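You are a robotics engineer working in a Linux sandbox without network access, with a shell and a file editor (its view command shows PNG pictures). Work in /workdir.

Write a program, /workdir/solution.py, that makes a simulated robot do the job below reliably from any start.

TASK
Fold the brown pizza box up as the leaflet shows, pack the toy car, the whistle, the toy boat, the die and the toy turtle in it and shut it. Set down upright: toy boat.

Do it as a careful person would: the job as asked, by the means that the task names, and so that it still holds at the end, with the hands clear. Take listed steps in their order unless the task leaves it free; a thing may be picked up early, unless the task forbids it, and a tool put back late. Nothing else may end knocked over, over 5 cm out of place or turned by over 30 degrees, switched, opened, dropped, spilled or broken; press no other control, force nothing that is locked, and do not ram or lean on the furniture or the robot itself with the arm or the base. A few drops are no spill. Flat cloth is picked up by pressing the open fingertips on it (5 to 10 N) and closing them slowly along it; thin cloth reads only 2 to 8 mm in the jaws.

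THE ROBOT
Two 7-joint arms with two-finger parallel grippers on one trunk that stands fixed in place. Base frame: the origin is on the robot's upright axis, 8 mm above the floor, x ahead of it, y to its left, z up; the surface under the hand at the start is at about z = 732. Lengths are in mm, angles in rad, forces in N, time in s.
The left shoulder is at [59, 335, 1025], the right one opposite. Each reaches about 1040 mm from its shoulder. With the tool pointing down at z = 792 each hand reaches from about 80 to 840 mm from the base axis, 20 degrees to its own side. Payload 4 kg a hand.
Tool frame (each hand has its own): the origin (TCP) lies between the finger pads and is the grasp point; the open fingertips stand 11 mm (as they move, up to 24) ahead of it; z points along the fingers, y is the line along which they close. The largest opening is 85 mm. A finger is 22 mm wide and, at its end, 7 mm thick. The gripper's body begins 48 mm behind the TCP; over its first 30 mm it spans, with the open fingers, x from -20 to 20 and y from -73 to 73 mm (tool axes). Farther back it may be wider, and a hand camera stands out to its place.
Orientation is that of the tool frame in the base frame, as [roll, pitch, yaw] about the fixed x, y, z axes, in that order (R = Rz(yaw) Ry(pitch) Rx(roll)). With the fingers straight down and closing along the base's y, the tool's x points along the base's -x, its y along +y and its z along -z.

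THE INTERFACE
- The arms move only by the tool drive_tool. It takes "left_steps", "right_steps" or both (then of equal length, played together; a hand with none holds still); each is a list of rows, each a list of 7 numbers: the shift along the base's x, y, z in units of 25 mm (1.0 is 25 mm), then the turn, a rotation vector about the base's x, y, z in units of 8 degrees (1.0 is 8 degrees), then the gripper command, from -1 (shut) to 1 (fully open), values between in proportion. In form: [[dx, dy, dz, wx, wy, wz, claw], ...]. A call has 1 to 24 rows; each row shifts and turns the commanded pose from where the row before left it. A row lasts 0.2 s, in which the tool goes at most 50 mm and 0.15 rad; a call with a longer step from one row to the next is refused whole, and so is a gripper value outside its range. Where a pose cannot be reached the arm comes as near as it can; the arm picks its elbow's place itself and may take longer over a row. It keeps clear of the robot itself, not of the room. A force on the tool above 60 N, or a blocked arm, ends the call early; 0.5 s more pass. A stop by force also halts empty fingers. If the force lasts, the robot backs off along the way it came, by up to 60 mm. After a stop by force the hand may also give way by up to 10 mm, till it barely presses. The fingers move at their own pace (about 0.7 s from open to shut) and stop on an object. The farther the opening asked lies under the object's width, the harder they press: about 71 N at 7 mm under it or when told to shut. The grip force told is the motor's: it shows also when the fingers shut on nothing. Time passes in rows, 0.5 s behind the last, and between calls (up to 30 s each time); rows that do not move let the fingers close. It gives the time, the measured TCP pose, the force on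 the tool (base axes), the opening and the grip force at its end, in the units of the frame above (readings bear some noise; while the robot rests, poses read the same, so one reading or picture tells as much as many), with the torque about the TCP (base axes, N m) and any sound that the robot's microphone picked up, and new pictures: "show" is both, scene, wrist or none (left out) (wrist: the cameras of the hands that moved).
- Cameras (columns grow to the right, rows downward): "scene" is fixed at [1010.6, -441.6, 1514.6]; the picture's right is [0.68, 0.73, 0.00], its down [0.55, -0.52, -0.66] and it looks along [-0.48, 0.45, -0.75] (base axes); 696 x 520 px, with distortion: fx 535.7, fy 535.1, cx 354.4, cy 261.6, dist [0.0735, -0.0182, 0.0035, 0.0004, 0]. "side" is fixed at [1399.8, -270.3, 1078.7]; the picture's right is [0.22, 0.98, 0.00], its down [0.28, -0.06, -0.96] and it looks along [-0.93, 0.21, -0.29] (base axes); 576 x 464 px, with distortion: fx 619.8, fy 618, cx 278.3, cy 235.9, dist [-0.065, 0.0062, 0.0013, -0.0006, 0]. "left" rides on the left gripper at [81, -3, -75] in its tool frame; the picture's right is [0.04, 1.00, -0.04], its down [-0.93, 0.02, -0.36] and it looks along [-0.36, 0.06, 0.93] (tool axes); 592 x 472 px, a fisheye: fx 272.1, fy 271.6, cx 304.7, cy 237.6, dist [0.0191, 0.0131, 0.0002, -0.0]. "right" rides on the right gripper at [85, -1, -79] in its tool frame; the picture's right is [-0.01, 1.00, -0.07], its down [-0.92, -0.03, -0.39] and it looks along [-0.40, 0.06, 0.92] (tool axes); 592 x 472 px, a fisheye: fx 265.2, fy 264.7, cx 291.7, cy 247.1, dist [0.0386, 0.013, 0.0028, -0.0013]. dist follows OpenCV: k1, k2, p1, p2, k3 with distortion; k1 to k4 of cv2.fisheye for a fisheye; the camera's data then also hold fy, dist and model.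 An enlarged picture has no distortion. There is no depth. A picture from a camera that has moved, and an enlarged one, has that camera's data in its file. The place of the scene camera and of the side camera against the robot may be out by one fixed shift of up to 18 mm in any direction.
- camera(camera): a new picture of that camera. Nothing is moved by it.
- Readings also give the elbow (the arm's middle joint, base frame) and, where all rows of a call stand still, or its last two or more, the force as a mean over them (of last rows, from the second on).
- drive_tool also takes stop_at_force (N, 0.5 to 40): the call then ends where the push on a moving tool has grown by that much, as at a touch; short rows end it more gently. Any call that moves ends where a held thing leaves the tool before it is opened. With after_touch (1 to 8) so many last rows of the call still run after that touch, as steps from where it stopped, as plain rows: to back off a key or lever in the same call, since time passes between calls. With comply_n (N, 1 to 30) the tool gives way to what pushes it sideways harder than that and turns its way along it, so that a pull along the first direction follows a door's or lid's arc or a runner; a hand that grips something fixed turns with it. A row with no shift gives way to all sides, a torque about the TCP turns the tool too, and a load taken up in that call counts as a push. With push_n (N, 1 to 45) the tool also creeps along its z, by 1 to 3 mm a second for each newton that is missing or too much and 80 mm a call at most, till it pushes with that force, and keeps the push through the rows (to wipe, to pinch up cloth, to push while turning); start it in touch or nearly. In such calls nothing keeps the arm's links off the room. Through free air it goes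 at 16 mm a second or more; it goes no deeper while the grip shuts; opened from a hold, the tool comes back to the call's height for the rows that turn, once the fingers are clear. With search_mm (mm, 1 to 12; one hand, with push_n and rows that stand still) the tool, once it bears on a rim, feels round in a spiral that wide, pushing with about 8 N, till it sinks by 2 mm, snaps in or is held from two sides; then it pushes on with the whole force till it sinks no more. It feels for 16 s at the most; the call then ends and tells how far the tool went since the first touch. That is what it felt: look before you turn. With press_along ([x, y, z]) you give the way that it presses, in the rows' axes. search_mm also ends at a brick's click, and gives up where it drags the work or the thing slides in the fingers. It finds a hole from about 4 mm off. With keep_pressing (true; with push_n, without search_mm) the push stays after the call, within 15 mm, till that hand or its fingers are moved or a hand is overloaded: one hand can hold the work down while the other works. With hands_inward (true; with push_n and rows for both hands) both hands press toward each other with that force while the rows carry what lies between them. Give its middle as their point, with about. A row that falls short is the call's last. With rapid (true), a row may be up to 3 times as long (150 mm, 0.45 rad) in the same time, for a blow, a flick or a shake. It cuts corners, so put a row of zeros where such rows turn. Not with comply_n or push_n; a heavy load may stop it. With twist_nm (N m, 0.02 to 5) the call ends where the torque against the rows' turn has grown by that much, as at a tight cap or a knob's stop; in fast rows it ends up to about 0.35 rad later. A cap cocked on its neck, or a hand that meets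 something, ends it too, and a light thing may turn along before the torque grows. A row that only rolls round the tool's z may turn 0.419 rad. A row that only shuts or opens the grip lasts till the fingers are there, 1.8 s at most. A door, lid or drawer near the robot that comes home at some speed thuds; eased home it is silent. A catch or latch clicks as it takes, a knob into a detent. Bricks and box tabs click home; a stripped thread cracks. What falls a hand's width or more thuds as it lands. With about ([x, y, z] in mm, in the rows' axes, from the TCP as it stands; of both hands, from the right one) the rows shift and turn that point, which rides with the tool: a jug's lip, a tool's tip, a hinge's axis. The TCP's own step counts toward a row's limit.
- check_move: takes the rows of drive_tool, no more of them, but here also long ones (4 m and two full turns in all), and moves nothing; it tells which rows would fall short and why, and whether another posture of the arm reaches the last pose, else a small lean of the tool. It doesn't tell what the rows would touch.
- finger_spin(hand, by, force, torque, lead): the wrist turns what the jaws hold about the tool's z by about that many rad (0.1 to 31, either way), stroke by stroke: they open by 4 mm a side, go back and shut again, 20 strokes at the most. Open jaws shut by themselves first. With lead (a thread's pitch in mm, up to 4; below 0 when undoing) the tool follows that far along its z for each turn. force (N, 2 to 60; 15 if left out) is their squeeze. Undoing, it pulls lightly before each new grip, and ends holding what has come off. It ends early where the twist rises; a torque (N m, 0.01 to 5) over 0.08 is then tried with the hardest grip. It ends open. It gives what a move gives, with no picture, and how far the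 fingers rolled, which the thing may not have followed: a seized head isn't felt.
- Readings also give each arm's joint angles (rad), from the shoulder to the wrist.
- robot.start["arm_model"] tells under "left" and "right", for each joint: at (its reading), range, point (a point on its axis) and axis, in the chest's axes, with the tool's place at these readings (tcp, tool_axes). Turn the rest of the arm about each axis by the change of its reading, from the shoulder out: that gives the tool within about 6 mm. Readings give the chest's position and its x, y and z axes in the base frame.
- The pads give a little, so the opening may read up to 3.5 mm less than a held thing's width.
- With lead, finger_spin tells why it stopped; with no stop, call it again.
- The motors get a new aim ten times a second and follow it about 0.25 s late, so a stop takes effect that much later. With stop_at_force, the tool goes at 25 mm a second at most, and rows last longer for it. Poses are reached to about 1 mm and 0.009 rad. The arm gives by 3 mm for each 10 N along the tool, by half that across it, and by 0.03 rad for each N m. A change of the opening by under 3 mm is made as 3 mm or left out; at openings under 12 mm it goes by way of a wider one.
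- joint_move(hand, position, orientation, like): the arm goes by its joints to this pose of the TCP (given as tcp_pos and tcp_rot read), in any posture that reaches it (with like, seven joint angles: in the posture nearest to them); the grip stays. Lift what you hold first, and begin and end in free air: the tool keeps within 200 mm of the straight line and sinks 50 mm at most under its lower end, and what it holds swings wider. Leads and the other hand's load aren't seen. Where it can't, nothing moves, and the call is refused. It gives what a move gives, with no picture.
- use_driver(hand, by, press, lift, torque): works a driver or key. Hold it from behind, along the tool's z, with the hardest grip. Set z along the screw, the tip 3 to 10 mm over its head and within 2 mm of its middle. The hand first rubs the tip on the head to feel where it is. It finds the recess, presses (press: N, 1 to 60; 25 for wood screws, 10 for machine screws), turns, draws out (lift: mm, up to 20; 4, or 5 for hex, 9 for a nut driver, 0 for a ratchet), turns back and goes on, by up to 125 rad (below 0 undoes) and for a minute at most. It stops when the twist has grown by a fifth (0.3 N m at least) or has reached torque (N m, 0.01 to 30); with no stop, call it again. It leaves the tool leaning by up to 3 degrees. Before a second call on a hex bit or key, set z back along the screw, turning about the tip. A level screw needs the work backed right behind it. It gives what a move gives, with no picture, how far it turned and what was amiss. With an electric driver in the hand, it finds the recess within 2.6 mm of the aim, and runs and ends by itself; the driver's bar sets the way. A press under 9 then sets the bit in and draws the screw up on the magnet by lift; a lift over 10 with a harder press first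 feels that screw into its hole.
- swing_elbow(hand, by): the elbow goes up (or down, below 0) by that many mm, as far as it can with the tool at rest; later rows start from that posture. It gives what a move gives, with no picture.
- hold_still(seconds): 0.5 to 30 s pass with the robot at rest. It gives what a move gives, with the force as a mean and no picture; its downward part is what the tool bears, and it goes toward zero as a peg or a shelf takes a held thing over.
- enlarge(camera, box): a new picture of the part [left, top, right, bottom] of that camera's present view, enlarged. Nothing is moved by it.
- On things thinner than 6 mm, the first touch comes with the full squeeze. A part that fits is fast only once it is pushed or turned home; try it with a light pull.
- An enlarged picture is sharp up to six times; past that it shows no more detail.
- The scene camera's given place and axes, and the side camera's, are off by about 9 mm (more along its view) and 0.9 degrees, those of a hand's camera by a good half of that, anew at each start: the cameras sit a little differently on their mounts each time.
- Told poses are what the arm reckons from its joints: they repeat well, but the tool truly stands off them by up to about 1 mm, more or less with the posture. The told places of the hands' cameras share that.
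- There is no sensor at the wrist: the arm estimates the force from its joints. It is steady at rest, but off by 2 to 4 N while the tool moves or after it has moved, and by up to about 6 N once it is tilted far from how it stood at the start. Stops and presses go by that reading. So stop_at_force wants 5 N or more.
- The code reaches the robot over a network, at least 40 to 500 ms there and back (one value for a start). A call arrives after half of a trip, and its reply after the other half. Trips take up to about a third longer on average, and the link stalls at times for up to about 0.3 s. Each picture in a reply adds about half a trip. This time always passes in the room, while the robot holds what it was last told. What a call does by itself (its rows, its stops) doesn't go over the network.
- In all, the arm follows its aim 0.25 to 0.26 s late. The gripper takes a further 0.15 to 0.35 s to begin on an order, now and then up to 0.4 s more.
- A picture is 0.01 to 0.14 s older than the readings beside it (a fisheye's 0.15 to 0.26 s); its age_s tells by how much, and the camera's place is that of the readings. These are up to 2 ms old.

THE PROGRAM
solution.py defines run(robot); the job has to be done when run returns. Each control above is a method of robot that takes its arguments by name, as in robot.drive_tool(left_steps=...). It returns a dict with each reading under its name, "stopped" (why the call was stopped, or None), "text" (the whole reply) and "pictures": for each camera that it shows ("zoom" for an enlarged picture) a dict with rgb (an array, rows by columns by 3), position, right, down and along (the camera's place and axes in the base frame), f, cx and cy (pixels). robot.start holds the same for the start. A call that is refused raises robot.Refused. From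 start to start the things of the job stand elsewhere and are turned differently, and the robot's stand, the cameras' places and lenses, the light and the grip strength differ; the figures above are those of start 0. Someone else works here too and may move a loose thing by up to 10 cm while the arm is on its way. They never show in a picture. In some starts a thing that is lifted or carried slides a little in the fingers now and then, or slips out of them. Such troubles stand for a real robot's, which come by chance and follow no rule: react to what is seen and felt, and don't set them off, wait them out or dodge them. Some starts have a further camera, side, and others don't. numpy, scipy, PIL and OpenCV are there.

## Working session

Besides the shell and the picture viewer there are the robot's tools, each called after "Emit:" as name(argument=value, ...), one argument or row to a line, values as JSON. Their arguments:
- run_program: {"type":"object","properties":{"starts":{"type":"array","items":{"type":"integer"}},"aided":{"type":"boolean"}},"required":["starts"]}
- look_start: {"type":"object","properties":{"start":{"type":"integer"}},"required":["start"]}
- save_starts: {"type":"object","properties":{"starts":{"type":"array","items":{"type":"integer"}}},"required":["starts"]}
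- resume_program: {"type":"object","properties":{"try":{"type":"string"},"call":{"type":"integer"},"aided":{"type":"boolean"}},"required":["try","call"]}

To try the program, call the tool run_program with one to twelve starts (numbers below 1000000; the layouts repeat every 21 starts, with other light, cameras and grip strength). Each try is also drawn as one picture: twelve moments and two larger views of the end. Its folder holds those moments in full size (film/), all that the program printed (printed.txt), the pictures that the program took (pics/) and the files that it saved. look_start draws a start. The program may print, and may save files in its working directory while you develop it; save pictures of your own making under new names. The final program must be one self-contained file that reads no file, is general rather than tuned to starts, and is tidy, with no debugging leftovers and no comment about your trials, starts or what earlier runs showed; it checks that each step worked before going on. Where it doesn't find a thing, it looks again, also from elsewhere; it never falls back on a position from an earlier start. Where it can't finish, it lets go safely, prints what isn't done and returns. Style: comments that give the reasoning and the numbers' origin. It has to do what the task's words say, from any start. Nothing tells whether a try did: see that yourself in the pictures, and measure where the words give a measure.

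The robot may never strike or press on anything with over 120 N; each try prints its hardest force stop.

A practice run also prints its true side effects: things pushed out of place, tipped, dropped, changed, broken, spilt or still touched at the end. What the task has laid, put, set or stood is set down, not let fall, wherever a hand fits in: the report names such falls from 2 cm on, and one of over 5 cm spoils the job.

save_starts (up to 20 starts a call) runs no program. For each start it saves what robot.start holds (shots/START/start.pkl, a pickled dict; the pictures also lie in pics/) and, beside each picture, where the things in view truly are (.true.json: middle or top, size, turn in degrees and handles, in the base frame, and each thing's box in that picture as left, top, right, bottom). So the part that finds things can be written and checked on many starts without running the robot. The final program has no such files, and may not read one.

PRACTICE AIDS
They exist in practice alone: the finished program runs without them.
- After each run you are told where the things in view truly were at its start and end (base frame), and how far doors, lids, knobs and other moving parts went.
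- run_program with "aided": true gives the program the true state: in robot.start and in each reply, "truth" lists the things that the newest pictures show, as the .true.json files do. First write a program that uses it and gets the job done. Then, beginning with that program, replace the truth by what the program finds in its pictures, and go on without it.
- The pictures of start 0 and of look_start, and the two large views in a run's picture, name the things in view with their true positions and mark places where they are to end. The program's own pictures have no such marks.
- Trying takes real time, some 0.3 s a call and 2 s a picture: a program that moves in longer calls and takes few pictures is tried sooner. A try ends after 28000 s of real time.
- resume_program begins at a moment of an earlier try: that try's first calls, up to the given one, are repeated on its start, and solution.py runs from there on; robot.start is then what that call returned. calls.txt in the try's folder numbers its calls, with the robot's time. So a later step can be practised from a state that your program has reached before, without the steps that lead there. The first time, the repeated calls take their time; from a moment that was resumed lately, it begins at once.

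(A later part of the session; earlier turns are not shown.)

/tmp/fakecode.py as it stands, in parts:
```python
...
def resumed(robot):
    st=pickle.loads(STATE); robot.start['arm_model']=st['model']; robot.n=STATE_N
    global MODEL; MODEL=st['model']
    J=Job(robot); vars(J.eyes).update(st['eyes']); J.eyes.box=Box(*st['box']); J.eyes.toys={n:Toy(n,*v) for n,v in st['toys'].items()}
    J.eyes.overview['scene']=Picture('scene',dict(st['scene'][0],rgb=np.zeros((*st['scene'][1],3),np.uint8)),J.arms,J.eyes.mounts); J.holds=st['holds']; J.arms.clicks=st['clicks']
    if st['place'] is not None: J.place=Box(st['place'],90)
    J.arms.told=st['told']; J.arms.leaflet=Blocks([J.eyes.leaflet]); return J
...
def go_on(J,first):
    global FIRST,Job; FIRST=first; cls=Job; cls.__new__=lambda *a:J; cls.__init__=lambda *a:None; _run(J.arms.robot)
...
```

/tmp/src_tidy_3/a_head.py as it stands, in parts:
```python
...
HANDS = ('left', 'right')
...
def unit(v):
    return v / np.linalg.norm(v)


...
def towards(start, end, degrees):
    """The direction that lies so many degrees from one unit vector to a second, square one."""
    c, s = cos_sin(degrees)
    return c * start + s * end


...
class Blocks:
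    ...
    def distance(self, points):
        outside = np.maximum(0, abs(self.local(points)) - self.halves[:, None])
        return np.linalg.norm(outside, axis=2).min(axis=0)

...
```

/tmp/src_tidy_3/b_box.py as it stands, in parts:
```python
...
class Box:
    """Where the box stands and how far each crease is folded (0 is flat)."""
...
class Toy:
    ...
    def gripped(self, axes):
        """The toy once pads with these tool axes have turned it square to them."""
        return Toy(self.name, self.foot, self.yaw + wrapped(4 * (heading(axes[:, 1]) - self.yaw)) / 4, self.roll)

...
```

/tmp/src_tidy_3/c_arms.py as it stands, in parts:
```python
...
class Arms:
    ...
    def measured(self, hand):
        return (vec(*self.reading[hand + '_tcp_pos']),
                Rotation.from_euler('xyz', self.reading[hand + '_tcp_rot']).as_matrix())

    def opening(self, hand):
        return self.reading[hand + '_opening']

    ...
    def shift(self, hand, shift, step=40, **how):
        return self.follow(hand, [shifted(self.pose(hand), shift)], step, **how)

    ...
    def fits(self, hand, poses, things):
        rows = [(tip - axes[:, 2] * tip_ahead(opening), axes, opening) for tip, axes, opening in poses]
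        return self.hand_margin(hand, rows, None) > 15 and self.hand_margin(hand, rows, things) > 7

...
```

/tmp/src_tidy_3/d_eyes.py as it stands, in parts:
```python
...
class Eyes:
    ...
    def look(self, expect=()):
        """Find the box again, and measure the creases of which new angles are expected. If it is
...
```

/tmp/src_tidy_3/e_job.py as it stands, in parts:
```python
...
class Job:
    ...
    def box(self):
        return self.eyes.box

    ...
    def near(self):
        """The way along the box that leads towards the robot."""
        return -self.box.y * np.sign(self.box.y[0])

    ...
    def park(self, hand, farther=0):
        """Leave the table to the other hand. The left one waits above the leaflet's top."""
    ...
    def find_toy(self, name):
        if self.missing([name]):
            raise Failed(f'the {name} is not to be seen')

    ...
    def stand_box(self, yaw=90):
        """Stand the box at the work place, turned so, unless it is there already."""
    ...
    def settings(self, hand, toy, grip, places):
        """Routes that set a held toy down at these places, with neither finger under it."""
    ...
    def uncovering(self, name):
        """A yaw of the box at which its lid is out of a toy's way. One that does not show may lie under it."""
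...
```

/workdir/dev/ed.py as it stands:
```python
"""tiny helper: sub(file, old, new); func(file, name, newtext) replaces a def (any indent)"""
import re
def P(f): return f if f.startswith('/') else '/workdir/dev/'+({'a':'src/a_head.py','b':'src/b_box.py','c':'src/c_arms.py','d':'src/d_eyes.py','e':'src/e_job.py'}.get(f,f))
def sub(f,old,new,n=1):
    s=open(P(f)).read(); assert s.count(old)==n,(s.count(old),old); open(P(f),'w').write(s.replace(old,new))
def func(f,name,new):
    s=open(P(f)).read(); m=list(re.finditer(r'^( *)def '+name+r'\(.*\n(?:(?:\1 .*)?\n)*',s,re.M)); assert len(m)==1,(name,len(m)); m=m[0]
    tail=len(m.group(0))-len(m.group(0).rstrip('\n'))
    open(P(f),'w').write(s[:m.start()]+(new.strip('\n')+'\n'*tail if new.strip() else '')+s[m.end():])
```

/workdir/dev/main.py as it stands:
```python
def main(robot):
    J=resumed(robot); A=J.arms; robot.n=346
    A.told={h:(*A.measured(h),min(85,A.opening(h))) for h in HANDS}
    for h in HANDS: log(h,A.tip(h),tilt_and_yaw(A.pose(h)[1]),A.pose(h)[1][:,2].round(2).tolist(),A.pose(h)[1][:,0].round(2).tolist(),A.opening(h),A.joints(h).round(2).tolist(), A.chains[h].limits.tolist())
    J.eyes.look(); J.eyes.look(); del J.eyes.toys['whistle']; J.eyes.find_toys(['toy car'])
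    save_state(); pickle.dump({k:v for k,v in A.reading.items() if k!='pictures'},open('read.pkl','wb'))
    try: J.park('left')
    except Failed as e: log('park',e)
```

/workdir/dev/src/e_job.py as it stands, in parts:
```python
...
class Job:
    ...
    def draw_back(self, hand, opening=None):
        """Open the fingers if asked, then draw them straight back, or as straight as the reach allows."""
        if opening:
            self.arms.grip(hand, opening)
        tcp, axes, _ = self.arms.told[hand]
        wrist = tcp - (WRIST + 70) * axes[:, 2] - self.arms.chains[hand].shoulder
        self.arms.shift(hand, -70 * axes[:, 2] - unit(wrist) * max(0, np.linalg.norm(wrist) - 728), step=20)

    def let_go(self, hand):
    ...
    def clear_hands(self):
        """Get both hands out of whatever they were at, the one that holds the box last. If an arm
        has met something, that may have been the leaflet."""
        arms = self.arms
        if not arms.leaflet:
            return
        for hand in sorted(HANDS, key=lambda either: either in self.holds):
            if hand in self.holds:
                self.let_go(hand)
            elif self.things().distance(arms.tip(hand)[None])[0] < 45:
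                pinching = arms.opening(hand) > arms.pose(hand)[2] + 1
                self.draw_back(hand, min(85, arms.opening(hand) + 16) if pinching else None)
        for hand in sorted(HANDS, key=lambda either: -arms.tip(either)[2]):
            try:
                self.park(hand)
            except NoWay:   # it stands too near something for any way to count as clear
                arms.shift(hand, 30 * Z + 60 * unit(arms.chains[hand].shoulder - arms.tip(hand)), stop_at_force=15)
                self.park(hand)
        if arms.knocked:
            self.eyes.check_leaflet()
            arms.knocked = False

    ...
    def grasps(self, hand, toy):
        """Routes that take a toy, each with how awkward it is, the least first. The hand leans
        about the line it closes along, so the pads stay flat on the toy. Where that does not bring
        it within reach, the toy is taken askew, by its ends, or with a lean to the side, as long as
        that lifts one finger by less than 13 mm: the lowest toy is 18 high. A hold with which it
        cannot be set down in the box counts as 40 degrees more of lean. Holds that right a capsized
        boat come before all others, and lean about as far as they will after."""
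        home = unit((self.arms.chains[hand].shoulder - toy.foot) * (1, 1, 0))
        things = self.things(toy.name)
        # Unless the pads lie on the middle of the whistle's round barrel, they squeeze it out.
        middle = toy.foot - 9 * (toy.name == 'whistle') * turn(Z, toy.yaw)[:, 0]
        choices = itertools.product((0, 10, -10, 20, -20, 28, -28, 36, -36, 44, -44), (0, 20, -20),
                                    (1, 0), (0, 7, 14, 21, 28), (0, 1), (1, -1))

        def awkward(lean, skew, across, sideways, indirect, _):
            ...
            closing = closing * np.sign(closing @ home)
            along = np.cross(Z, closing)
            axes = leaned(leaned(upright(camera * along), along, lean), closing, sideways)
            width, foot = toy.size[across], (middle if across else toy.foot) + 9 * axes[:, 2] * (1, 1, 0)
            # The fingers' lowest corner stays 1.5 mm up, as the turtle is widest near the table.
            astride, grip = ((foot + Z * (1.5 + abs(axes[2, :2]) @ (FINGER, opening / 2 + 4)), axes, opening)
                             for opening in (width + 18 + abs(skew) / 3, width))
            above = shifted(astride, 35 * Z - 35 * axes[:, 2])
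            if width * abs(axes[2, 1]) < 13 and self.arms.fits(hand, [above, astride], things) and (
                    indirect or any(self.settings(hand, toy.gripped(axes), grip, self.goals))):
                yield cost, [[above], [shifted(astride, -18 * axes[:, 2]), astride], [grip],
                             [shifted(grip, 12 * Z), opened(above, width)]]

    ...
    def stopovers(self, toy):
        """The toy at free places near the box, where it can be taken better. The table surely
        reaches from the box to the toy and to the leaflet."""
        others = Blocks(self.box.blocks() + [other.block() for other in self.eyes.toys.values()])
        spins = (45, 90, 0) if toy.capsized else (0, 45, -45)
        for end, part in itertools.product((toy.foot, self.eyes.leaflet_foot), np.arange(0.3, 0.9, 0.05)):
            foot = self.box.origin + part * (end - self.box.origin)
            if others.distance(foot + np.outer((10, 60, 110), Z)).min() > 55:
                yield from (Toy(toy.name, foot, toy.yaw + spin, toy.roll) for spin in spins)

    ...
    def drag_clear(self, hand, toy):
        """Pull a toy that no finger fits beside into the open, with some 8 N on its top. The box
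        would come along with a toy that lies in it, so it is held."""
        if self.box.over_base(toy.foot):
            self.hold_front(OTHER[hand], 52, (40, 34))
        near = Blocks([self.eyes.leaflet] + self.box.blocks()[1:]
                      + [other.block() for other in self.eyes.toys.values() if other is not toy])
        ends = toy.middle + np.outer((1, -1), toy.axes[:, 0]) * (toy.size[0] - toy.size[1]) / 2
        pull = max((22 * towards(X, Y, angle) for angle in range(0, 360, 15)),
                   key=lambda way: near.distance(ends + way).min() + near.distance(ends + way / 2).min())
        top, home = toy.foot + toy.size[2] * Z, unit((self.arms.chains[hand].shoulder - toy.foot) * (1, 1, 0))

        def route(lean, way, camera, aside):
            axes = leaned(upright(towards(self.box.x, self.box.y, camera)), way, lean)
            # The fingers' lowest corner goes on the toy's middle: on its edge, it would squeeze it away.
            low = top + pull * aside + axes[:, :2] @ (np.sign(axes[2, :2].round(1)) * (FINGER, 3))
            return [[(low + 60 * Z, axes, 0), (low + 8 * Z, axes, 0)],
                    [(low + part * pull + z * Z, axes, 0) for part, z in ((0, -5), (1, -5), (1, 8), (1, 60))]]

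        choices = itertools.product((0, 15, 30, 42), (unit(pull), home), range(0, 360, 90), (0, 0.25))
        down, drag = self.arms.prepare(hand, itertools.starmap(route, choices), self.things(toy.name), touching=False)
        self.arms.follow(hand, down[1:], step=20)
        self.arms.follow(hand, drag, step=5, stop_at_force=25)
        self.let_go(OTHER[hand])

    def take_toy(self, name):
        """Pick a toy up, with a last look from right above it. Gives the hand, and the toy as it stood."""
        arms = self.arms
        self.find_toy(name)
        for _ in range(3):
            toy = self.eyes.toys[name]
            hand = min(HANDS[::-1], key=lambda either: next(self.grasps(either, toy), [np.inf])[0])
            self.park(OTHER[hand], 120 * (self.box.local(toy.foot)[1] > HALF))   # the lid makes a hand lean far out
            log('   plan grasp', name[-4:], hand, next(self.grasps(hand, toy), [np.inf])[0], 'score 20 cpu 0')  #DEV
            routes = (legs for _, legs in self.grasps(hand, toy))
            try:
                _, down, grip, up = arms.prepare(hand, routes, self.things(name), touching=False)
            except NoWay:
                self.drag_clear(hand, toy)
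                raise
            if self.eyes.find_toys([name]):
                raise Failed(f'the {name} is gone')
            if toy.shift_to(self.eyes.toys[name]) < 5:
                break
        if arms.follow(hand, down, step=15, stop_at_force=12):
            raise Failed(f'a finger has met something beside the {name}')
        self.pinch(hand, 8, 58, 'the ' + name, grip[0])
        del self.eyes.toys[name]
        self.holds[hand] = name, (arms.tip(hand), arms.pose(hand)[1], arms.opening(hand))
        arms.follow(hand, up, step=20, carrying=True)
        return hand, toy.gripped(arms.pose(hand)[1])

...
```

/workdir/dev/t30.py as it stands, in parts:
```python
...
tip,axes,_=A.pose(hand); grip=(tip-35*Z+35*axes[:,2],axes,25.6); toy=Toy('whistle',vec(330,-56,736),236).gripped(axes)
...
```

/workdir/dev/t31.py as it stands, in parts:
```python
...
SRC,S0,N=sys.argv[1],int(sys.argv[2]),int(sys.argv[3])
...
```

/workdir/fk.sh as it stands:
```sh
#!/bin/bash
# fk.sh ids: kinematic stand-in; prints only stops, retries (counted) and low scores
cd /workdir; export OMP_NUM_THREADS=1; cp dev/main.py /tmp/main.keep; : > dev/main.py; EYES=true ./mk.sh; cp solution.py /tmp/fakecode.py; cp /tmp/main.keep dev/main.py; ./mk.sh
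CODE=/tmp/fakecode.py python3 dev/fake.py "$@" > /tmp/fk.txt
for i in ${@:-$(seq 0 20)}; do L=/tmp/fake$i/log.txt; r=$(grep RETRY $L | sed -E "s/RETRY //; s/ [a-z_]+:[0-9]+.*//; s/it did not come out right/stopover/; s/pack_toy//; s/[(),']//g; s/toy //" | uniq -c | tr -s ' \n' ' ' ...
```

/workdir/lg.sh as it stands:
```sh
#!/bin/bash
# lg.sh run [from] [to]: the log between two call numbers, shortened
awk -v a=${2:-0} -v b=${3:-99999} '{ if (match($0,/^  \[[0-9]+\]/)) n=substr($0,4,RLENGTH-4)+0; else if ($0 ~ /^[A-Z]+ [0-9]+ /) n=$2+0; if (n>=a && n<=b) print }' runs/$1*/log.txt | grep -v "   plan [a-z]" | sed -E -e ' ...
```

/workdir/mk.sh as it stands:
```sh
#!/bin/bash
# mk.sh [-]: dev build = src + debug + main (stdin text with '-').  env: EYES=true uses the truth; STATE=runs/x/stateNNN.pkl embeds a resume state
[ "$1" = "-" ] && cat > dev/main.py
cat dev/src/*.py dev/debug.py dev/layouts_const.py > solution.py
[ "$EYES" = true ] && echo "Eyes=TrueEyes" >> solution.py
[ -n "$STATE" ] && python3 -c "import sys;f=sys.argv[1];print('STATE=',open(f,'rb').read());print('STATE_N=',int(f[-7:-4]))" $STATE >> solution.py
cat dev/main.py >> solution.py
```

```bash
cd /workdir/dev && grep -E "MOVED|RETRY|why|grasp" /tmp/t31/17_0/log.txt | cut -c1-220 | uniq | head -24; python3 - <<'E'
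from ed import *
sub('e','''        for hand in sorted(HANDS, key=lambda either: -arms.tip(either)[2]):
            try:
                self.park(hand)
            except NoWay:   # it stands too near something for any way to count as clear
                arms.shift(hand, 30 * Z + 60 * unit(arms.chains[hand].shoulder - arms.tip(hand)), stop_at_force=15)
                self.park(hand)
''','''        waiting = sorted(HANDS, key=lambda either: -arms.tip(either)[2])
        for hand in 2 * waiting:   # twice round, as one arm may be in the other's way
            with contextlib.suppress(NoWay):
                if hand in waiting:
                    self.park(hand)
                    waiting.remove(hand)
        for hand in waiting:   # it stands too near something for any way to count as clear
            arms.shift(hand, 30 * Z + 60 * unit(arms.chains[hand].shoulder - arms.tip(hand)), stop_at_force=15)
            self.park(hand)
''')
sub('e','''            if width * abs(axes[2, 1]) < 13 and self.arms.fits(hand, [above, astride], things) and (
                    indirect or any(self.settings(hand, toy.gripped(axes), grip, self.goals))):
''','''            if width * abs(axes[2, 1]) < 13 and self.arms.fits(hand, [above, astride], things) and any(
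                    self.settings(hand, toy.gripped(axes), grip, self.stopovers if indirect else self.goals)):
''')
sub('e','''        spins = (45, 90, 0) if toy.capsized else (0, 45, -45)
''','''        spins = (45, 90, 0) if toy.capsized else (0, 45, -45, 90, -90)
''')
sub('e','''        that lifts one finger by less than 13 mm: the lowest toy is 18 high. A hold with which it
        cannot be set down in the box counts as 40 degrees more of lean. Holds that right a capsized
''','''        that lifts one finger by less than 13 mm: the lowest toy is 18 high. A hold with which it
        can only be set down at a stopover counts as 40 degrees more of lean. Holds that right a capsized
''')
E
cd /workdir; python3 dev/t30.py | head -20; export OMP_NUM_THREADS=1; time timeout 500 python3 dev/t31.py /workdir/dev/src 0 1 4 8 12 17
```

```text
   plan grasp  car left 56 score 20 cpu 0
MOVED toy car [933.   53.9 731. ] -29 local [ 237.9 -361.8    0. ]
   plan grasp  car right inf score 20 cpu 0
       why 60 work far=-21@12 /13
       why 56 work far=-21@12 /13
RETRY pack_toy ('toy car',) the right hand has no clear way pack_toy:2028 > take:32 > take_toy:2010 > drag:29 > drag_clear:1992
   plan grasp  car right inf score 20 cpu 0
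       why 60 work far=-21@12 /13
       why 56 work far=-21@12 /13
RETRY pack_toy ('toy car',) the right hand has no clear way pack_toy:2028 > take:32 > take_toy:2010 > drag:29 > drag_clear:1992
   plan grasp  car right inf score 20 cpu 0
       why 60 work far=-21@12 /13
       why 56 work far=-21@12 /13
RETRY pack_toy ('toy car',) the right hand has no clear way pack_toy:2028 > take:32 > take_toy:2010 > drag:29 > drag_clear:1992
   plan grasp  car right inf score 20 cpu 0
       why 60 work far=-21@12 /13
       why 56 work far=-21@12 /13
RETRY pack_toy ('toy car',) the right hand has no clear way pack_toy:2028 > take:32 > take_toy:2010 > drag:29 > drag_clear:1992
   plan grasp  car right inf score 20 cpu 0
       why 60 work far=-21@12 /13
       why 56 work far=-21@12 /13
RETRY pack_toy ('toy car',) the right hand has no clear way pack_toy:2028 > take:32 > take_toy:2010 > drag:29 > drag_clear:1992
   plan grasp  car right inf score 20 cpu 0
       why 60 work far=-21@12 /13
goals 48 0
stopovers 35 3
   [142.5 -39.   74.3] [0.59, -0.09, -0.8] why 0 work  /12 travel  /17 arm  /29 [2, 2]
   [154.4 -40.6  74.3] [0.59, -0.09, -0.8] why 0 work  /12 travel  /17 arm  /29 [6, 4]
   [166.2 -42.3  74.3] [0.59, -0.09, -0.8] why 0 work  /12 travel  /17 arm  /29 [9, 9]
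start margin 20 20
(17, 0, 'Stopped, as the right hand has no clear way. Not done: getting every toy into the box; shutting the lid', 12, 0, 0)
4 trials; stopped 1 retries 15 put back 2 [(4, 0), (12, 0)] dragged 0
real	0m33.654s
user	0m53.394s
sys	0m0.165s
```

```bash
cd /workdir; for t in 4_0 12_0; do grep -E "MOVED|RETRY|why|grasp|PUT" /tmp/t31/$t/log.txt | cut -c1-200 | grep -B9 -A3 PUT | head -16; echo; done; export OMP_NUM_THREADS=1; rm -rf /tmp/src_a; cp -r dev/src /tmp/src_a; time timeout 575 python3 dev/t31.py /tmp/src_a 1 8
```

```text
   plan grasp  car right 75 score 20 cpu 0
   plan grasp stle right 10 score 20 cpu 0
MOVED whistle [367.4  -7.4 737. ] -70 local [ 73.6 220.8   0. ]
   plan grasp stle right 69 score 20 cpu 0
       why 5 work  /12 travel fing=0@3 /41 arm  /53
       why 5 work  /12 travel fing=0@2 ball7=10@7 /13 arm  /25
       why 8 work fing=15@6 /12 travel  /39 arm  /51
       why 8 work fing=15@6 /12 travel  /16 arm  /28
RETRY pack_toy ('whistle',) the right hand has no clear way pack_toy:2041 > carry:2035
PUT BACK whistle
   plan grasp stle right 0 score 20 cpu 0
   plan grasp boat right 0 score 20 cpu 0
MOVED toy boat [413.4  68.4 737. ] -25 local [149.4 174.8   0. ]

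   plan grasp  car right 10 score 20 cpu 0
MOVED toy car [381.3 -68.6 742. ] 49 local [ 87.4 195.5   0. ]
   plan grasp  car right 98 score 20 cpu 0
       why 0 work fing=7@6 /12 travel fing=0@1 /9 arm  /21
       why 0 work fing=7@6 /12 travel fing=0@2 ball7=6@13 /46 arm j7=-33@22 /58
RETRY pack_toy ('toy car',) the right hand has no clear way pack_toy:2041 > carry:2035
PUT BACK toy car
   plan grasp  car right 0 score 20 cpu 0
   plan grasp stle right 85 score 20 cpu 0
MOVED whistle [908.  -60.6 742. ] -79 local [  95.4 -331.2    0. ]

(10, 7, 'Stopped, as the right hand has no clear way. Not done: getting every toy into the box; shutting the lid', 12, 0, 0)
(14, 4, 'Stopped, as the left hand was stopped: it cannot get there. Not done: packing the whistle; packing the toy boa', 6, 1, 0)
168 trials; stopped 2 retries 37 put back 8 [(1, 6), (1, 8), (2, 5), (7, 4), (7, 6), (12, 7), (14, 4), (18, 6)] dragged 0
real	7m29.767s
user	14m4.870s
sys	0m2.270s
```

```bash
cd /workdir
grep -E "MOVED|RETRY|why|grasp|PUT" /tmp/t31/10_7/log.txt | cut -c1-200 | grep -m1 -B6 -A1 RETRY; echo; grep -m2 -B16 -A3 RETRY /tmp/t31/14_4/log.txt | sed -E 's/err .*oF \[[^]]*\]//; s/ +/ /g' | cut -c1-200; for t in 1_6 1_8 2_5 7_4 7_6 12_7 18_6; do echo == $t; grep -E "MOVED|RETRY|why|grasp|PUT" /tmp/t31/$t/log.txt | cut -c1-160 | grep -m1 -B4 PUT | head -3; done
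```

```text
   plan grasp die right 20 score 20 cpu 0
   plan grasp rtle right 56 score 20 cpu 0
MOVED toy turtle [932.1 -10.9 735. ] -147 local [ 211.1 -368.5    0. ]
   plan grasp rtle right inf score 20 cpu 0
       why 60 work far=1@12 leaf0=3@5 /13 travel far=19@16 /17 arm leaf0=3@22 elb=3@24 /30
       why 62 work far=-3@12 leaf1=4@5 /13 travel far=15@5 /6 arm elb=-1@13 leaf1=4@11 j4=11@18 /19
RETRY pack_toy ('toy turtle',) the right hand has no clear way pack_toy:2031 > take:32 > take_toy:2013 > drag:29 > drag_clear:1995
   plan grasp rtle right inf score 20 cpu 0

 plan grasp stle right 36 score 20 cpu 0
 [180] take_toy<pack_toy r [123.8 147.6 72.6] g 49.66666666666666 [ 0.5 1.2 -0.8 1. 0.6 1.7 -0.2]
 plan take_toy<pack_toy right score 14 rank 4 rows 13 swing 0 cpu 0.4
MOVED whistle [376.3 -59.3 730. ] 55 local [ 74.7 204.9 0. ]
 [181] hover<park r [-330. 131.2 250. ] g 0 [-0.5 0.3 -0.3 1.6 0.1 1.2 -1.3]
 plan hover<park right score 20 rank 1 rows 23 swing 0 cpu 0.0
 plan grasp stle left 160 score 20 cpu 0
 [183] take_toy<pack_toy l [ 86.9 218.3 73.8] g 69.0 [ 0.4 0.9 -0.9 2.5 -0.7 -1.1 -2.6]
 plan take_toy<pack_toy left score 5 rank 3 rows 12 swing 1 cpu 1.0
 [184] take_toy<pack_toy l [ 70.4 200.2 13.8] g 69.0 [ 0.5 1.1 -0.8 2.4 -0.6 -1.2 -2.6]
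 [185] pinch<take_toy l [ 68.8 198.4 10.2] g 0 [ 0.5 1.1 -0.8 2.4 -0.6 -1.2 -2.7]
 [186] take_toy<pack_toy l [ 86.9 218.3 73.8] g 51.0 [ 0.4 0.9 -0.9 2.5 -0.7 -1.1 -2.6]
 plan FAILED carry<pack_toy left the left hand has no clear way
 plan FAILED carry<pack_toy left the left hand has no clear way
 why 0 work fing=15@6 ball7=17@6 /12 travel fing=9@1 /45 arm j4=7@0 /57
 why 0 work fing=15@6 ball7=17@6 /12 travel fing=0@1 /11 arm j4=7@0 /23
RETRY pack_toy ('whistle',) the left hand has no clear way pack_toy:2041 > carry:2035
PUT BACK whistle
 [187] let_go<clear_hands l [ 86.9 218.3 12.7] g 51.0 [ 0.5 1.1 -0.8 2.5 -0.6 -1.3 -2.7]
 [188] draw_back<let_go l [ 86.9 218.3 12.7] g 63.0 [ 0.5 1.1 -0.8 2.4 -0.6 -1.3 -2.7]
 ! out of reach
 [189] draw_back<let_go l [120. 254.5 62.7] g 63.0 [ 0.5 1. -0.9 2.6 -0.7 -1.3 -2.8]
RETRY pack_toy ('whistle',) the left hand was stopped: it cannot get there clear_hands:1242 > let:37 > let_go:1225 > draw_back:1211 > shift:487 > follow:484
 [190] hover<park r [-330. 131.2 250. ] g 0 [-0.5 0.3 -0.3 1.6 0.1 1.2 -1.3]
 plan hover<park right score 20 rank 1 rows 1 swing 0 cpu 0.0
 plan FAILED hover<park left the left hand has no clear way
== 1_6
   plan grasp stle right 104 score 20 cpu 0
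       why 0 work fing=8@6 /12 travel fing=0@2 /27 arm  /39
       why 0 work fing=8@6 /12 travel fing=0@3 /27 arm j7=-30@22 elb=14@21 /39
== 1_8
   plan grasp stle left 41 score 20 cpu 0
       why 5 work  /12 travel fing=16@0 /14 arm  /26
       why 1 work  /12 travel fing=16@0 /14 arm  /26
== 2_5
       why 8 work fing=10@6 /12 travel fing=0@2 ball2=19@7 /32 arm  /44
       why 9 work  /12 travel  /39 arm  /51
       why 9 work  /12 travel  /17 arm  /29
== 7_4
   plan grasp stle right 56 score 20 cpu 0
       why 0 work fing=11@6 ball7=16@6 /12 travel fing=0@2 /15 arm  /27
       why 0 work fing=11@6 ball7=16@6 /12 travel ball2=-12@13 fing=0@3 /43 arm j7=-30@20 /55
== 7_6
   plan grasp stle right 28 score 20 cpu 0
       why 6 work fing=10@6 ball7=14@6 /12 travel fing=0@3 /40 arm  /52
       why 6 work fing=10@6 ball7=14@6 /12 travel fing=0@2 /17 arm  /29
== 12_7
   plan grasp  car right 44 score 20 cpu 0
       why 0 work far=19@0 /12 travel far=11@13 /16 arm j6=0@13 elb=18@22 /28
       why 0 work far=19@0 /12 travel far=11@43 /46 arm j7=-31@28 j6=-3@26 /58
== 18_6
   plan grasp stle right 28 score 20 cpu 0
       why 0 work ball7=12@6 fing=17@6 /12 travel  /18 arm  /30
       why 1 work fing=11@6 /12 travel  /46 arm  /58
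```

```bash
cd /workdir/dev && python3 - <<'E'
from ed import *
sub('e','''        self.arms.shift(hand, -70 * axes[:, 2] - unit(wrist) * max(0, np.linalg.norm(wrist) - 728), step=20)
''','''        within = unit(wrist) * np.clip(np.linalg.norm(wrist), 262, 728)
        self.arms.shift(hand, -70 * axes[:, 2] + within - wrist, step=20)
''')
sub('e','''        """Pick a toy up, with a last look from right above it. Gives the hand, and the toy as it stood."""
        arms = self.arms
        self.find_toy(name)
        for _ in range(3):
            toy = self.eyes.toys[name]
''','''        """Pick a toy up, with a last look from right above it: it may have been moved meanwhile, even
        under the lid. Gives the hand, and the toy as it stood."""
        arms = self.arms
        self.find_toy(name)
        for _ in range(3):
            self.stand_box(self.uncovering(name))
            toy = self.eyes.toys[name]
''')
E
cd /workdir; grep -n "def move_box" -A14 dev/src/d_eyes.py; grep -n "def look" -A48 dev/src/d_eyes.py | head -70; export OMP_NUM_THREADS=1; rm -rf /tmp/src_a; cp -r dev/src /tmp/src_a; time timeout 570 python3 dev/t31.py /tmp/src_a 0 9
```

```text
456:    def move_box(self, was, box):
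457-        """Take the box to stand at a new place, with the toys that were in it."""
458-        self.box = box
459-        for name, toy in self.toys.items():
460-            if was.over_base(toy.foot):
461-                self.toys[name] = Toy(name, box(*was.local(toy.foot)), toy.yaw + box.yaw - was.yaw, toy.roll)
462-
463-    def look(self, expect=()):
464-        """Find the box again, and measure the creases of which new angles are expected. If it is
465-        not where it was left, it is sought as far round as someone may have moved it. A new place
466-        wants better proof than the old one."""
467-        pictures, was, found = self.pictures(self.box(0, 60, 30), 290), self.box, {}
468-        raised = [name for name in ('back', 'lid') if was.folds[name]]
469-        for moved in (False, True):
470-            self.box = Box(was.origin, was.yaw, was.folds | dict(expect))
463:    def look(self, expect=()):
464-        """Find the box again, and measure the creases of which new angles are expected. If it is
465-        not where it was left, it is sought as far round as someone may have moved it. A new place
466-        wants better proof than the old one."""
467-        pictures, was, found = self.pictures(self.box(0, 60, 30), 290), self.box, {}
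468-        raised = [name for name in ('back', 'lid') if was.folds[name]]
469-        for moved in (False, True):
470-            self.box = Box(was.origin, was.yaw, was.folds | dict(expect))
471-            if moved:
472-                self.seek_box(pictures, 120, 8, range(-36, 37, 3))
473-            if raised:
474-                self.measure_fold(raised[-1], pictures)
475-            self.seek_box(pictures, 9, 3, range(-3, 4))
476-            self.fit(pictures, (4, 3, 2, 2), raised)
477-            found[self.agreement(pictures) - 0.05 * moved] = self.box
478-            if max(found) > 0.52:
479-                break
480-        self.scores = list(found)  #DEV
481-        self.last = pictures  #DEV
482-        best = found[max(found)]
483-        if max(found) < (0.22 if was.shift_to(best) < 5 else 0.32):
484-            self.box = was
485-            raise Failed('the box is not to be seen')
486-        self.move_box(was, best)
487-        for name in expect:
488-            self.measure_fold(name, pictures)
489-
490-    def seek_toy(self, name, pictures):
491-        """Look for a toy where it was, then as far round as someone may have moved it; or all over
492-        the table, which ends at the leaflet, if it has no place yet. Says whether it is seen."""
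493-        was, rolls = self.toys.get(name), (0, 90, -90, 180) if name in self.tumbled - {'die'} else (0,)
494-        score, toy = match_toy(name, rolls, was.foot, pictures, self.box) if was else (0, None)
495-        if score < 0.7 or np.linalg.norm(toy.foot - was.foot) > 12:
496-            places = grid(was.foot, 150, 3) if was else grid(self.box.origin, 450, 3)
497-            spots = likely_spots(name, places, places[..., 1] < self.leaflet_foot[1] + 60, pictures, self.box)
498-            score, toy = max([(score, toy)] + [match_toy(name, rolls, spot, pictures, self.box) for spot in spots],
499-                             key=lambda match: match[0])
500-        if name == 'toy boat' and rolls[1:] and toy and not toy.roll and not funnel_on_top(toy, pictures, self.box):
501-            score, toy = max((0.8 * score, toy), match_toy(name, rolls[1:], toy.foot, pictures, self.box),
502-                             key=lambda match: match[0])
503-        self.scores = score  #DEV
504-        if score > 0.5:
505-            self.toys[name] = toy
506-        return score > 0.5
507-
508-    def find_toys(self, names):
509-        """Look for these toys, and give the names of those that are not seen."""
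510-        feet = [self.toys[name].foot for name in names if name in self.toys] or [self.box.origin]
511-        radius = np.linalg.norm(np.ptp(feet, axis=0)) / 2 + (170 if set(names) <= set(self.toys) else 600)
(10, 7, 'Stopped, as the right hand has no clear way. Not done: getting every toy into the box; shutting the lid', 12, 0, 0)
(17, 0, 'Stopped, as the right hand has no clear way. Not done: getting every toy into the box; shutting the lid', 12, 0, 0)
189 trials; stopped 2 retries 25 put back 0 [] dragged 0
real	7m46.921s
user	14m54.273s
sys	0m2.358s
```

```bash
cd /workdir/dev && python3 - <<'E'
from ed import *
sub('e','''        """Pull a toy that no finger fits beside into the open, with some 8 N on its top. The box
        would come along with a toy that lies in it, so it is held."""
''','''        """Pull a toy that no finger gets beside into the open, with some 8 N on its top; or nearer,
        if it has 40 mm of room. The box would come along with a toy that lies in it, so it is held."""
''')
sub('e','''        pull = max((22 * towards(X, Y, angle) for angle in range(0, 360, 15)),
                   key=lambda way: near.distance(ends + way).min() + near.distance(ends + way / 2).min())
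        top, home = toy.foot + toy.size[2] * Z, unit((self.arms.chains[hand].shoulder - toy.foot) * (1, 1, 0))
''','''        top, home = toy.foot + toy.size[2] * Z, unit((self.arms.chains[hand].shoulder - toy.foot) * (1, 1, 0))

        def gain(way):
            return sum(min(40, *near.distance(ends + part * way)) for part in (0.5, 1)) + way @ home / 50

        pull = max((22 * towards(X, Y, angle) for angle in range(0, 360, 15)), key=gain)
''')
sub('e','itertools.product((0, 15, 30, 42), (unit(pull), home)','itertools.product((0, 15, 30, 42, 50), (unit(pull), home)')
E
cd /workdir; export OMP_NUM_THREADS=1; timeout 250 python3 dev/t31.py /workdir/dev/src 7 1 10 & timeout 250 python3 dev/t31.py /workdir/dev/src 0 1 17; wait; for t in 10_7 17_0; do grep -E "MOVED|RETRY|why|grasp|PUT|DRAG|drag_cl" /tmp/t31/$t/log.txt | sed -E 's/err .*oF \[[^]]*\]//; s/ +/ /g' | cut -c1-160 | grep -m1 -B8 -A3 RETRY; done; grep -n "def distance" -A6 dev/src/*.py
```

```text
1 trials; stopped 0 retries 1 put back 0 [] dragged 1
1 trials; stopped 0 retries 1 put back 0 [] dragged 1
 plan grasp rtle right 56 score 20 cpu 0
MOVED toy turtle [932.1 -10.9 735. ] -147 local [ 211.1 -368.5 0. ]
 plan grasp rtle right inf score 20 cpu 0
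 [230] drag_clear<take_toy r [ 220.1 -364.6 84.4] g 0 [ 0.5 1.3 0.6 0.6 -0.8 0.6 -1.6]
 plan drag_clear<take_toy right score 4 rank 0 rows 17 swing 0 cpu 0.1
 [231] drag_clear<take_toy r [ 220.1 -364.6 32.4] g 0 [ 0.5 1.4 0.6 0.6 -0.8 0.6 -1.6]
 [232] drag_clear<take_toy r [ 214.4 -343.4 84.4] g 0 [ 0.5 1.2 0.5 0.8 -0.8 0.5 -1.5]
DRAGGED toy turtle
RETRY pack_toy ('toy turtle',) the right hand has no clear way pack_toy:2037 > take:32 > take_toy:2017
 plan grasp rtle right 85 score 20 cpu 0
 plan grasp car left 56 score 20 cpu 0
MOVED toy car [933. 53.9 731. ] -29 local [ 237.9 -361.8 0. ]
 plan grasp car right inf score 20 cpu 0
 [169] drag_clear<take_toy r [ 247.4 -362.3 88.2] g 0 [ 0.4 1.3 -0.1 0.6 -0.1 0.4 1.3]
 plan drag_clear<take_toy right score 9 rank 11 rows 25 swing 3 cpu 0.9
 [170] drag_clear<take_toy r [ 247.4 -362.3 36.2] g 0 [ 0.4 1.4 -0.1 0.6 -0.1 0.3 1.3]
 [171] drag_clear<take_toy r [ 236.4 -343.3 88.2] g 0 [ 0.3 1.2 -0.1 0.8 -0.1 0.3 1.3]
DRAGGED toy car
RETRY pack_toy ('toy car',) the right hand has no clear way pack_toy:2037 > take:32 > take_toy:2017
 plan grasp car left 56 score 20 cpu 0
 plan grasp stle right 0 score 20 cpu 0
MOVED whistle [464.2 -18.3 731. ] 107 local [165.7 107. 0. ]
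dev/src/a_head.py:73:    def distance(self, points):
dev/src/a_head.py-74-        outside = np.maximum(0, abs(self.local(points)) - self.halves[:, None])
dev/src/a_head.py-75-        return np.linalg.norm(outside, axis=2).min(axis=0)
dev/src/a_head.py-76-
dev/src/a_head.py-77-    def hide(self, points, eye):
dev/src/a_head.py-78-        """For each flat block and each point, whether the block lies between point and eye."""
dev/src/a_head.py-79-        start, end = self.local(points), self.local(eye[None])
```

```bash
cd /workdir
time timeout 570 ./fk.sh $(seq 0 20) $(seq 500 520) $(seq 1000 1020) $(seq 100 120)
```

```text
500: 2 boat stopover | 501: 1 boat stopover | 502: 1 boat stopover | 503: 2 boat stopover | 504: 1 boat stopover | 505: 1 boat stopover | 506: 1 boat stopover | 507: 6 boat the right hand has no clear way 1 boat stopover | 508: 1 boat stopover | 509: 2 boat stopover | 510: 2 boat stopover | 511: 2 boat stopover | 512: 1 boat stopover | 513: 2 boat stopover | 514 STOP: 12 boat the right hand has no clear way | 515: 1 boat stopover | 516: 1 boat stopover | 517: 2 boat stopover | 518: 1 boat stopover | 519 STOP: 1 boat stopover 11 boat the right hand has no clear way | 520: 1 boat stopover | 1017 STOP: 12 car the right hand has no clear way | 1020: 1 turtle stopover | 
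real	5m58.102s
user	11m43.540s
sys	0m0.881s
```

```bash
cd /workdir && STATE=runs/082_start6309/state350.pkl ./mk.sh - <<'E'
def main(robot):
    J=resumed(robot); A=J.arms; robot.n=324
    A.told={h:(*A.measured(h),min(85,A.opening(h))) for h in HANDS}
    J.place=Box(J.box.origin,90)
    J.eyes.look(); go_on(J,6)
E
```

```text
(no output)
```

Emit:
resume_program(
  try="079_start6309",
  call=324,
  aided=true,
)

```text
start 6309: the program ran to its end; ended at 879 s after 230 calls; force stops 0; side effects: none; picture: runs/083_start6309/film.png
truly, at the start (base frame, mm): brown pizza box middle [548.0, -139.0, 739.0], turned -84.0 degrees; toy car middle [450.0, 31.0, 747.0], turned 111.0 degrees; brown pizza box inside top [550.0, -139.0, 740.0], turned -84.0 degrees; whistle middle [377.0, -18.0, 746.0], turned -125.0 degrees; toy boat middle [692.0, 43.0, 750.0], turned -147.0 degrees; die middle [863.0, 49.0, 749.0], turned -60.0 degrees; toy turtle middle [889.0, -131.0, 747.0], turned -10.0 degrees; box leaflet middle [603.0, 185.0, 870.0], turned 3.0 degrees; brown pizza box right front ear middle [455.0, -251.0, 739.0], turned to -0.0 degrees (shut 90.0, open 0.0); brown pizza box right side middle [558.0, -241.0, 739.0], turned to 0.0 degrees (shut 90.0, open 0.0); brown pizza box front wall middle [446.0, -149.0, 739.0], turned to -0.0 degrees (shut 90.0, open 0.0); brown pizza box wall top middle [423.0, -152.0, 739.0], turned to 0.0 degrees (shut 90.0, open 0.0); brown pizza box inner wall middle [399.0, -154.0, 739.0], turned to 0.0 degrees (shut 90.0, open 0.0); brown pizza box left side middle [538.0, -37.0, 739.0], turned to 0.0 degrees (shut 90.0, open 0.0); brown pizza box right back ear middle [659.0, -230.0, 739.0],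 turned to 0.0 degrees (shut 90.0, open 0.0); brown pizza box back wall middle [650.0, -129.0, 739.0], turned to -0.0 degrees (shut 90.0, open 0.0)
truly, at the end (base frame, mm): brown pizza box middle [578.0, -151.0, 739.0], turned 90.0 degrees; toy car middle [534.0, -114.0, 750.0], turned 179.0 degrees; brown pizza box inside top [576.0, -151.0, 740.0], turned 90.0 degrees; whistle middle [608.0, -110.0, 749.0], turned 177.0 degrees; toy boat middle [536.0, -192.0, 753.0], turned -179.0 degrees; die middle [571.0, -146.0, 752.0], turned 1.0 degrees; toy turtle middle [611.0, -178.0, 750.0], turned -1.0 degrees; box leaflet middle [603.0, 185.0, 870.0], turned 3.0 degrees; brown pizza box left back ear middle [500.0, -210.0, 759.0], turned to 89.3 degrees (shut 90.0, open 0.0); folded orange t-shirt middle [464.0, 409.0, 768.0], turned 94.0 degrees; brown pizza box left lid wing middle [574.0, -228.0, 762.0], turned to 89.4 degrees (shut 90.0, open 0.0); brown pizza box left side middle [578.0, -233.0, 759.0], turned to 89.7 degrees (shut 90.0, open 0.0); folded orange t-shirt middle [454.0, 404.0, 747.0], turned 91.0 degrees; brown pizza box back wall middle [495.0, -151.0, 759.0], turned to 87.0 degrees (shut 90.0, open 0.0); brown pizza box lid middle [571.0, -151.0, 777.0], turned to 94.8 degrees (shut 90.0, open 0.0); brown pizza box left front ear middle [657.0, -206.0, 759.0], turned to 89.5 degrees (shut 90.0, open 0.0)
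truly, parts that move: brown pizza box right front ear turns from 90 (shut) to 0 (open) degrees: -0 at the start, -27.9 to 153.3 on the way, 89.5 at the end; brown pizza box right side turns from 90 (shut) to 0 (open) degrees: 0 at the start, 0 to 146.2 on the way, 89.6 at the end; brown pizza box front wall turns from 90 (shut) to 0 (open) degrees: -0 at the start, -0 to 90.8 on the way, 89.3 at the end; brown pizza box wall top turns from 90 (shut) to 0 (open) degrees: 0 at the start, 0 to 94.5 on the way, 84.7 at the end; brown pizza box inner wall turns from 90 (shut) to 0 (open) degrees: 0 at the start, 0 to 109.9 on the way, 94.2 at the end; brown pizza box left side turns from 90 (shut) to 0 (open) degrees: 0 at the start, 0 to 144.5 on the way, 89.7 at the end; brown pizza box right back ear turns from 90 (shut) to 0 (open) degrees: 0 at the start, -27.9 to 158.5 on the way, 89.3 at the end; brown pizza box back wall turns from 90 (shut) to 0 (open) degrees: -0 at the start, -1.3 to 89.8 on the way, 87 at the end
```

```bash
cd /workdir && W=170 ./lg.sh 083 0 395; grep -c RETRY runs/083*/log.txt; cat runs/083*/printed.txt
```

```text
LOOK 328 572s cpu1 [576.8 -150.3 736. ] 89.9 ag[53.] err[-0.2 -0.3] -0.1 ba=39/41 
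TOYS 332 574s cpu1 stle[377. -17.] 236 err[53. 58.] 2 t0 s0.44 MISSING ['whistle'] 
 [333] hover<park l [361.6 177.6 319.6] err [1.8 0.5 -0.4] F [-2.4 -0.1 -2.2] g 0.0 box[577, -150, 739] 90 t0 ri=86 in=93 ba=41 w+=94
 [334] hover<look_down r [44.7 0.1 230.2] err [-0.3 0.1 0.2] F [1.2 0.6 0.1] g 0.0 box[577, -150, 739] 90 t0 fr=89 ri=86 in=93 fl=63 w+=94
TOYS 338 582s cpu1 stle[321. -76.] 240 err[-3. -1.] 6 t0 s0.67 
 [339] hover<park l [360.6 177.8 319.5] err [0.8 0.7 -0.5] F [-1.7 1.1 -1.9] g 0.0 box[577, -150, 739] 90 t0 fr=89 ri=86 in=93 fl=63 w+=94
 [340] hover<park r [-330.6 127. 250.5] err [-0.4 0.5 0.5] F [0.6 0.1 1.6] g 0.0 box[577, -150, 739] 90 t0 fl=63 w+=94 w-=91
 [341] hover<park l [360.8 177.8 319.6] err [1. 0.7 -0.4] F [-0.1 1.4 -3.2] g 0.0 box[577, -150, 739] 90 t0 fl=63 w+=94 w-=91
 [342] turn_round<stand_box r [-41.6 -78.5 82.6] err [-1.6 -0.5 0.6] F [0.4 -1.3 -0.3] g 35.7 box[577, -150, 739] 90 t0 fr=89 ri=86 in=93 ba=41
LOOK 346 593s cpu1 [576.5 -150.3 736. ] 90.6 ag[55.] err[-0.5 -0.3] 0.6 ba=32/41 
 [347] turn_round<stand_box r [-42. -78.2 22.5] err [-1. -0.4 0.5] F [-0.9 -1.2 1.6] g 35.7 box[577, -150, 739] 90 t0 fr=89 ri=86 in=93 ba=41
 [348] pinch<turn_round r [-41.1 -77.5 22.3] err [-0.2 0.3 0.3] F [-0.2 -2. 1.1] g 9.7 box[576, -150, 739] 90 t0 fr=90 ri=86 in=94 ba=41
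 [349] turn_round<stand_box r [33.3 -80.6 22.4] err [0.3 0.7 0.4] F [-1.3 -0.3 0.3] g 9.7 box[576, -150, 739] 140 t0 fr=90 ri=86 in=95 ba=40
 [350] stand_box<take_toy r [-39.7 -77.8 22.4] err [0.3 0.2 0.4] F [-0.9 0.7 0.2] g 9.7 box[576, -150, 739] 140 t0 fr=90 ri=86 in=95 ba=40
 [351] draw_back<let_go r [-39.7 -77.8 22.7] err [0.3 0.2 0.7] F [-0.9 0.6 0.2] g 22.1 box[576, -151, 739] 140 t0 fr=89 ri=86 in=93 ba=40
 [352] draw_back<let_go r [-52.6 -77.5 91.4] err [-0.5 0.5 0.5] F [0. 0.9 -0.7] g 22.1 box[576, -151, 739] 140 t0 fr=89 ri=86 in=93 ba=40
LOOK 356 605s cpu2 [576. -151.1 736. ] 140.2 ag[49. 44.] err[-0. -0.1] 0.2 ba=41/40 
 [357] hover<park l [443.3 -256.8 319.5] err [1. -0.4 -0.5] F [-0.7 2.4 -0.9] g 0.0 box[576, -151, 739] 140 t0 fr=89 ri=86 in=93 ba=40
 [358] take_toy<pack_toy r [245.1 97.1 72.3] err [-0.5 0.3 0.8] F [-1. 0.6 0. ] g 42.8 box[576, -151, 739] 140 t0 ri=86 in=93 ba=40 fl=63 w+=94
TOYS 362 614s cpu0 stle[323. -75.] 232 err[-1. -0.] -2 t0 s0.77 
 [363] take_toy<pack_toy r [245.7 97.4 1.7] err [0. 0.6 0.2] F [-1.1 -0.3 1.7] g 42.8 box[576, -151, 739] 140 t0 ri=86 in=93 ba=40 fl=63 w+=94
 [364] pinch<take_toy r [245.4 97.2 2.1] err [-0.3 0.4 0.6] F [-1. -0.5 0.5] g 26.5 box[576, -151, 739] 140 t0 ri=86 in=93 ba=40 fl=63 w+=94
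 [365] take_toy<pack_toy r [245.4 96.9 72.8] err [-0.2 0.1 1.3] F [-1.3 -0.2 0.3] g 26.5 box[576, -151, 739] 140 t0 ri=86 in=93 ba=40 fl=63 w+=94
 [366] carry<pack_toy r [40. -37.5 68.4] err [-1.4 -0.5 0.8] F [-1.3 0.6 1.7] g 26.5 box[576, -151, 739] 140 t0 fr=89 ri=86 in=93 ba=40
LOOK 370 624s cpu2 [575.6 -151. 736. ] 140.1 ag[47. 42.] err[-0.4 -0. ] 0.1 ba=40/40 
 [371] pack_toy<pack r [40.2 -36.4 17.8] err [-0.9 0.6 0.2] F [-1. -0.1 1.5] g 26.5 box[576, -151, 739] 140 t0 fr=89 ri=86 in=93 ba=40
 [372] pack_toy<pack r [40.3 -37.6 5.9] err [-0.8 -0.5 0.3] F [-1.8 1.1 1.4] g 26.5 box[576, -151, 739] 140 t0 fr=89 ri=86 in=93 ba=40
 [373] pack_toy<pack r [40. -37.2 6. ] err [-1. -0.2 0.4] F [-1.7 1.1 1.4] g 35.3 box[576, -151, 739] 140 t0 fr=89 ri=86 in=93 ba=40
 [374] pack_toy<pack r [41.1 -37. 68.6] err [0.1 0.1 0.9] F [-0.4 0. -0.2] g 35.7 box[576, -151, 739] 140 t0 fr=89 ri=86 in=93 ba=40
LOOK 378 633s cpu2 [575.5 -151. 736. ] 140.0 ag[48. 43.] err[-0.5 0. ] 0.0 ba=40/40 
TOYS 382 636s cpu0 stle[563. -102.] 228 err[-1. -1.] 1 t0 s0.86 
 packed whistle [54.5 62.9]
 [383] draw_back<clear_hands r [40.6 -36.9 138.9] err [-0.5 0.1 1.2] F [-0.7 -0.6 0.6] g 35.7 box[576, -151, 739] 140 t0 fr=89 ri=86 in=93 ba=40
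 [384] hover<park l [366.7 -164.5 319.9] err [0.9 -1.5 -0.1] F [-0.6 1. -1.8] g 0.0 box[576, -151, 739] 140 t0 fr=89 ri=86 in=93 ba=40
 [385] hover<park r [-115.8 332.9 250.9] err [0.1 -0.6 0.9] F [-0.3 0.7 1.4] g 0.0 box[576, -151, 739] 140 t0 ba=40 fl=63 w+=94 w-=91
 [386] hover<park l [366.2 -163. 319.8] err [0.4 -0. -0.2] F [-0.6 1.8 -3.3] g 0.0 box[576, -151, 739] 140 t0 ba=40 fl=63 w+=94 w-=91
 [387] turn_round<stand_box r [-41.2 -79. 82.4] err [-1.2 -1. 0.4] F [-1.9 0.4 1. ] g 36.3 box[576, -151, 739] 140 t0 fr=89 ri=86 in=93 ba=40
LOOK 391 651s cpu2 [575.6 -151.4 736. ] 140.2 ag[48. 43.] err[-0.4 -0.4] 0.2 ba=41/40 
 [392] turn_round<stand_box r [-40.2 -78.9 22.6] err [-0.3 -0.7 0.6] F [-0.5 0.5 0.9] g 36.3 box[576, -151, 739] 140 t0 fr=89 ri=86 in=93 ba=40
 [393] pinch<turn_round r [-40.1 -79. 22. ] err [-0.2 -0.9 0. ] F [-0.7 0.1 0.8] g 9.7 box[576, -151, 739] 140 t0 fr=90 ri=86 in=95 ba=40
 [394] turn_round<stand_box r [-86. -20.8 22.1] err [-0.3 -0.2 0.1] F [-0.8 0.1 1.6] g 9.7 box[577, -151, 739] 91 t0 fr=90 ri=86 in=95 ba=40
 [395] stand_box<pack_toy r [-39.5 -78.4 22.2] err [0.5 -0.4 0.2] F [-0.6 -0. 1.1] g 9.7 box[577, -150, 739] 91 t0 fr=90 ri=86 in=95 ba=40
0
```

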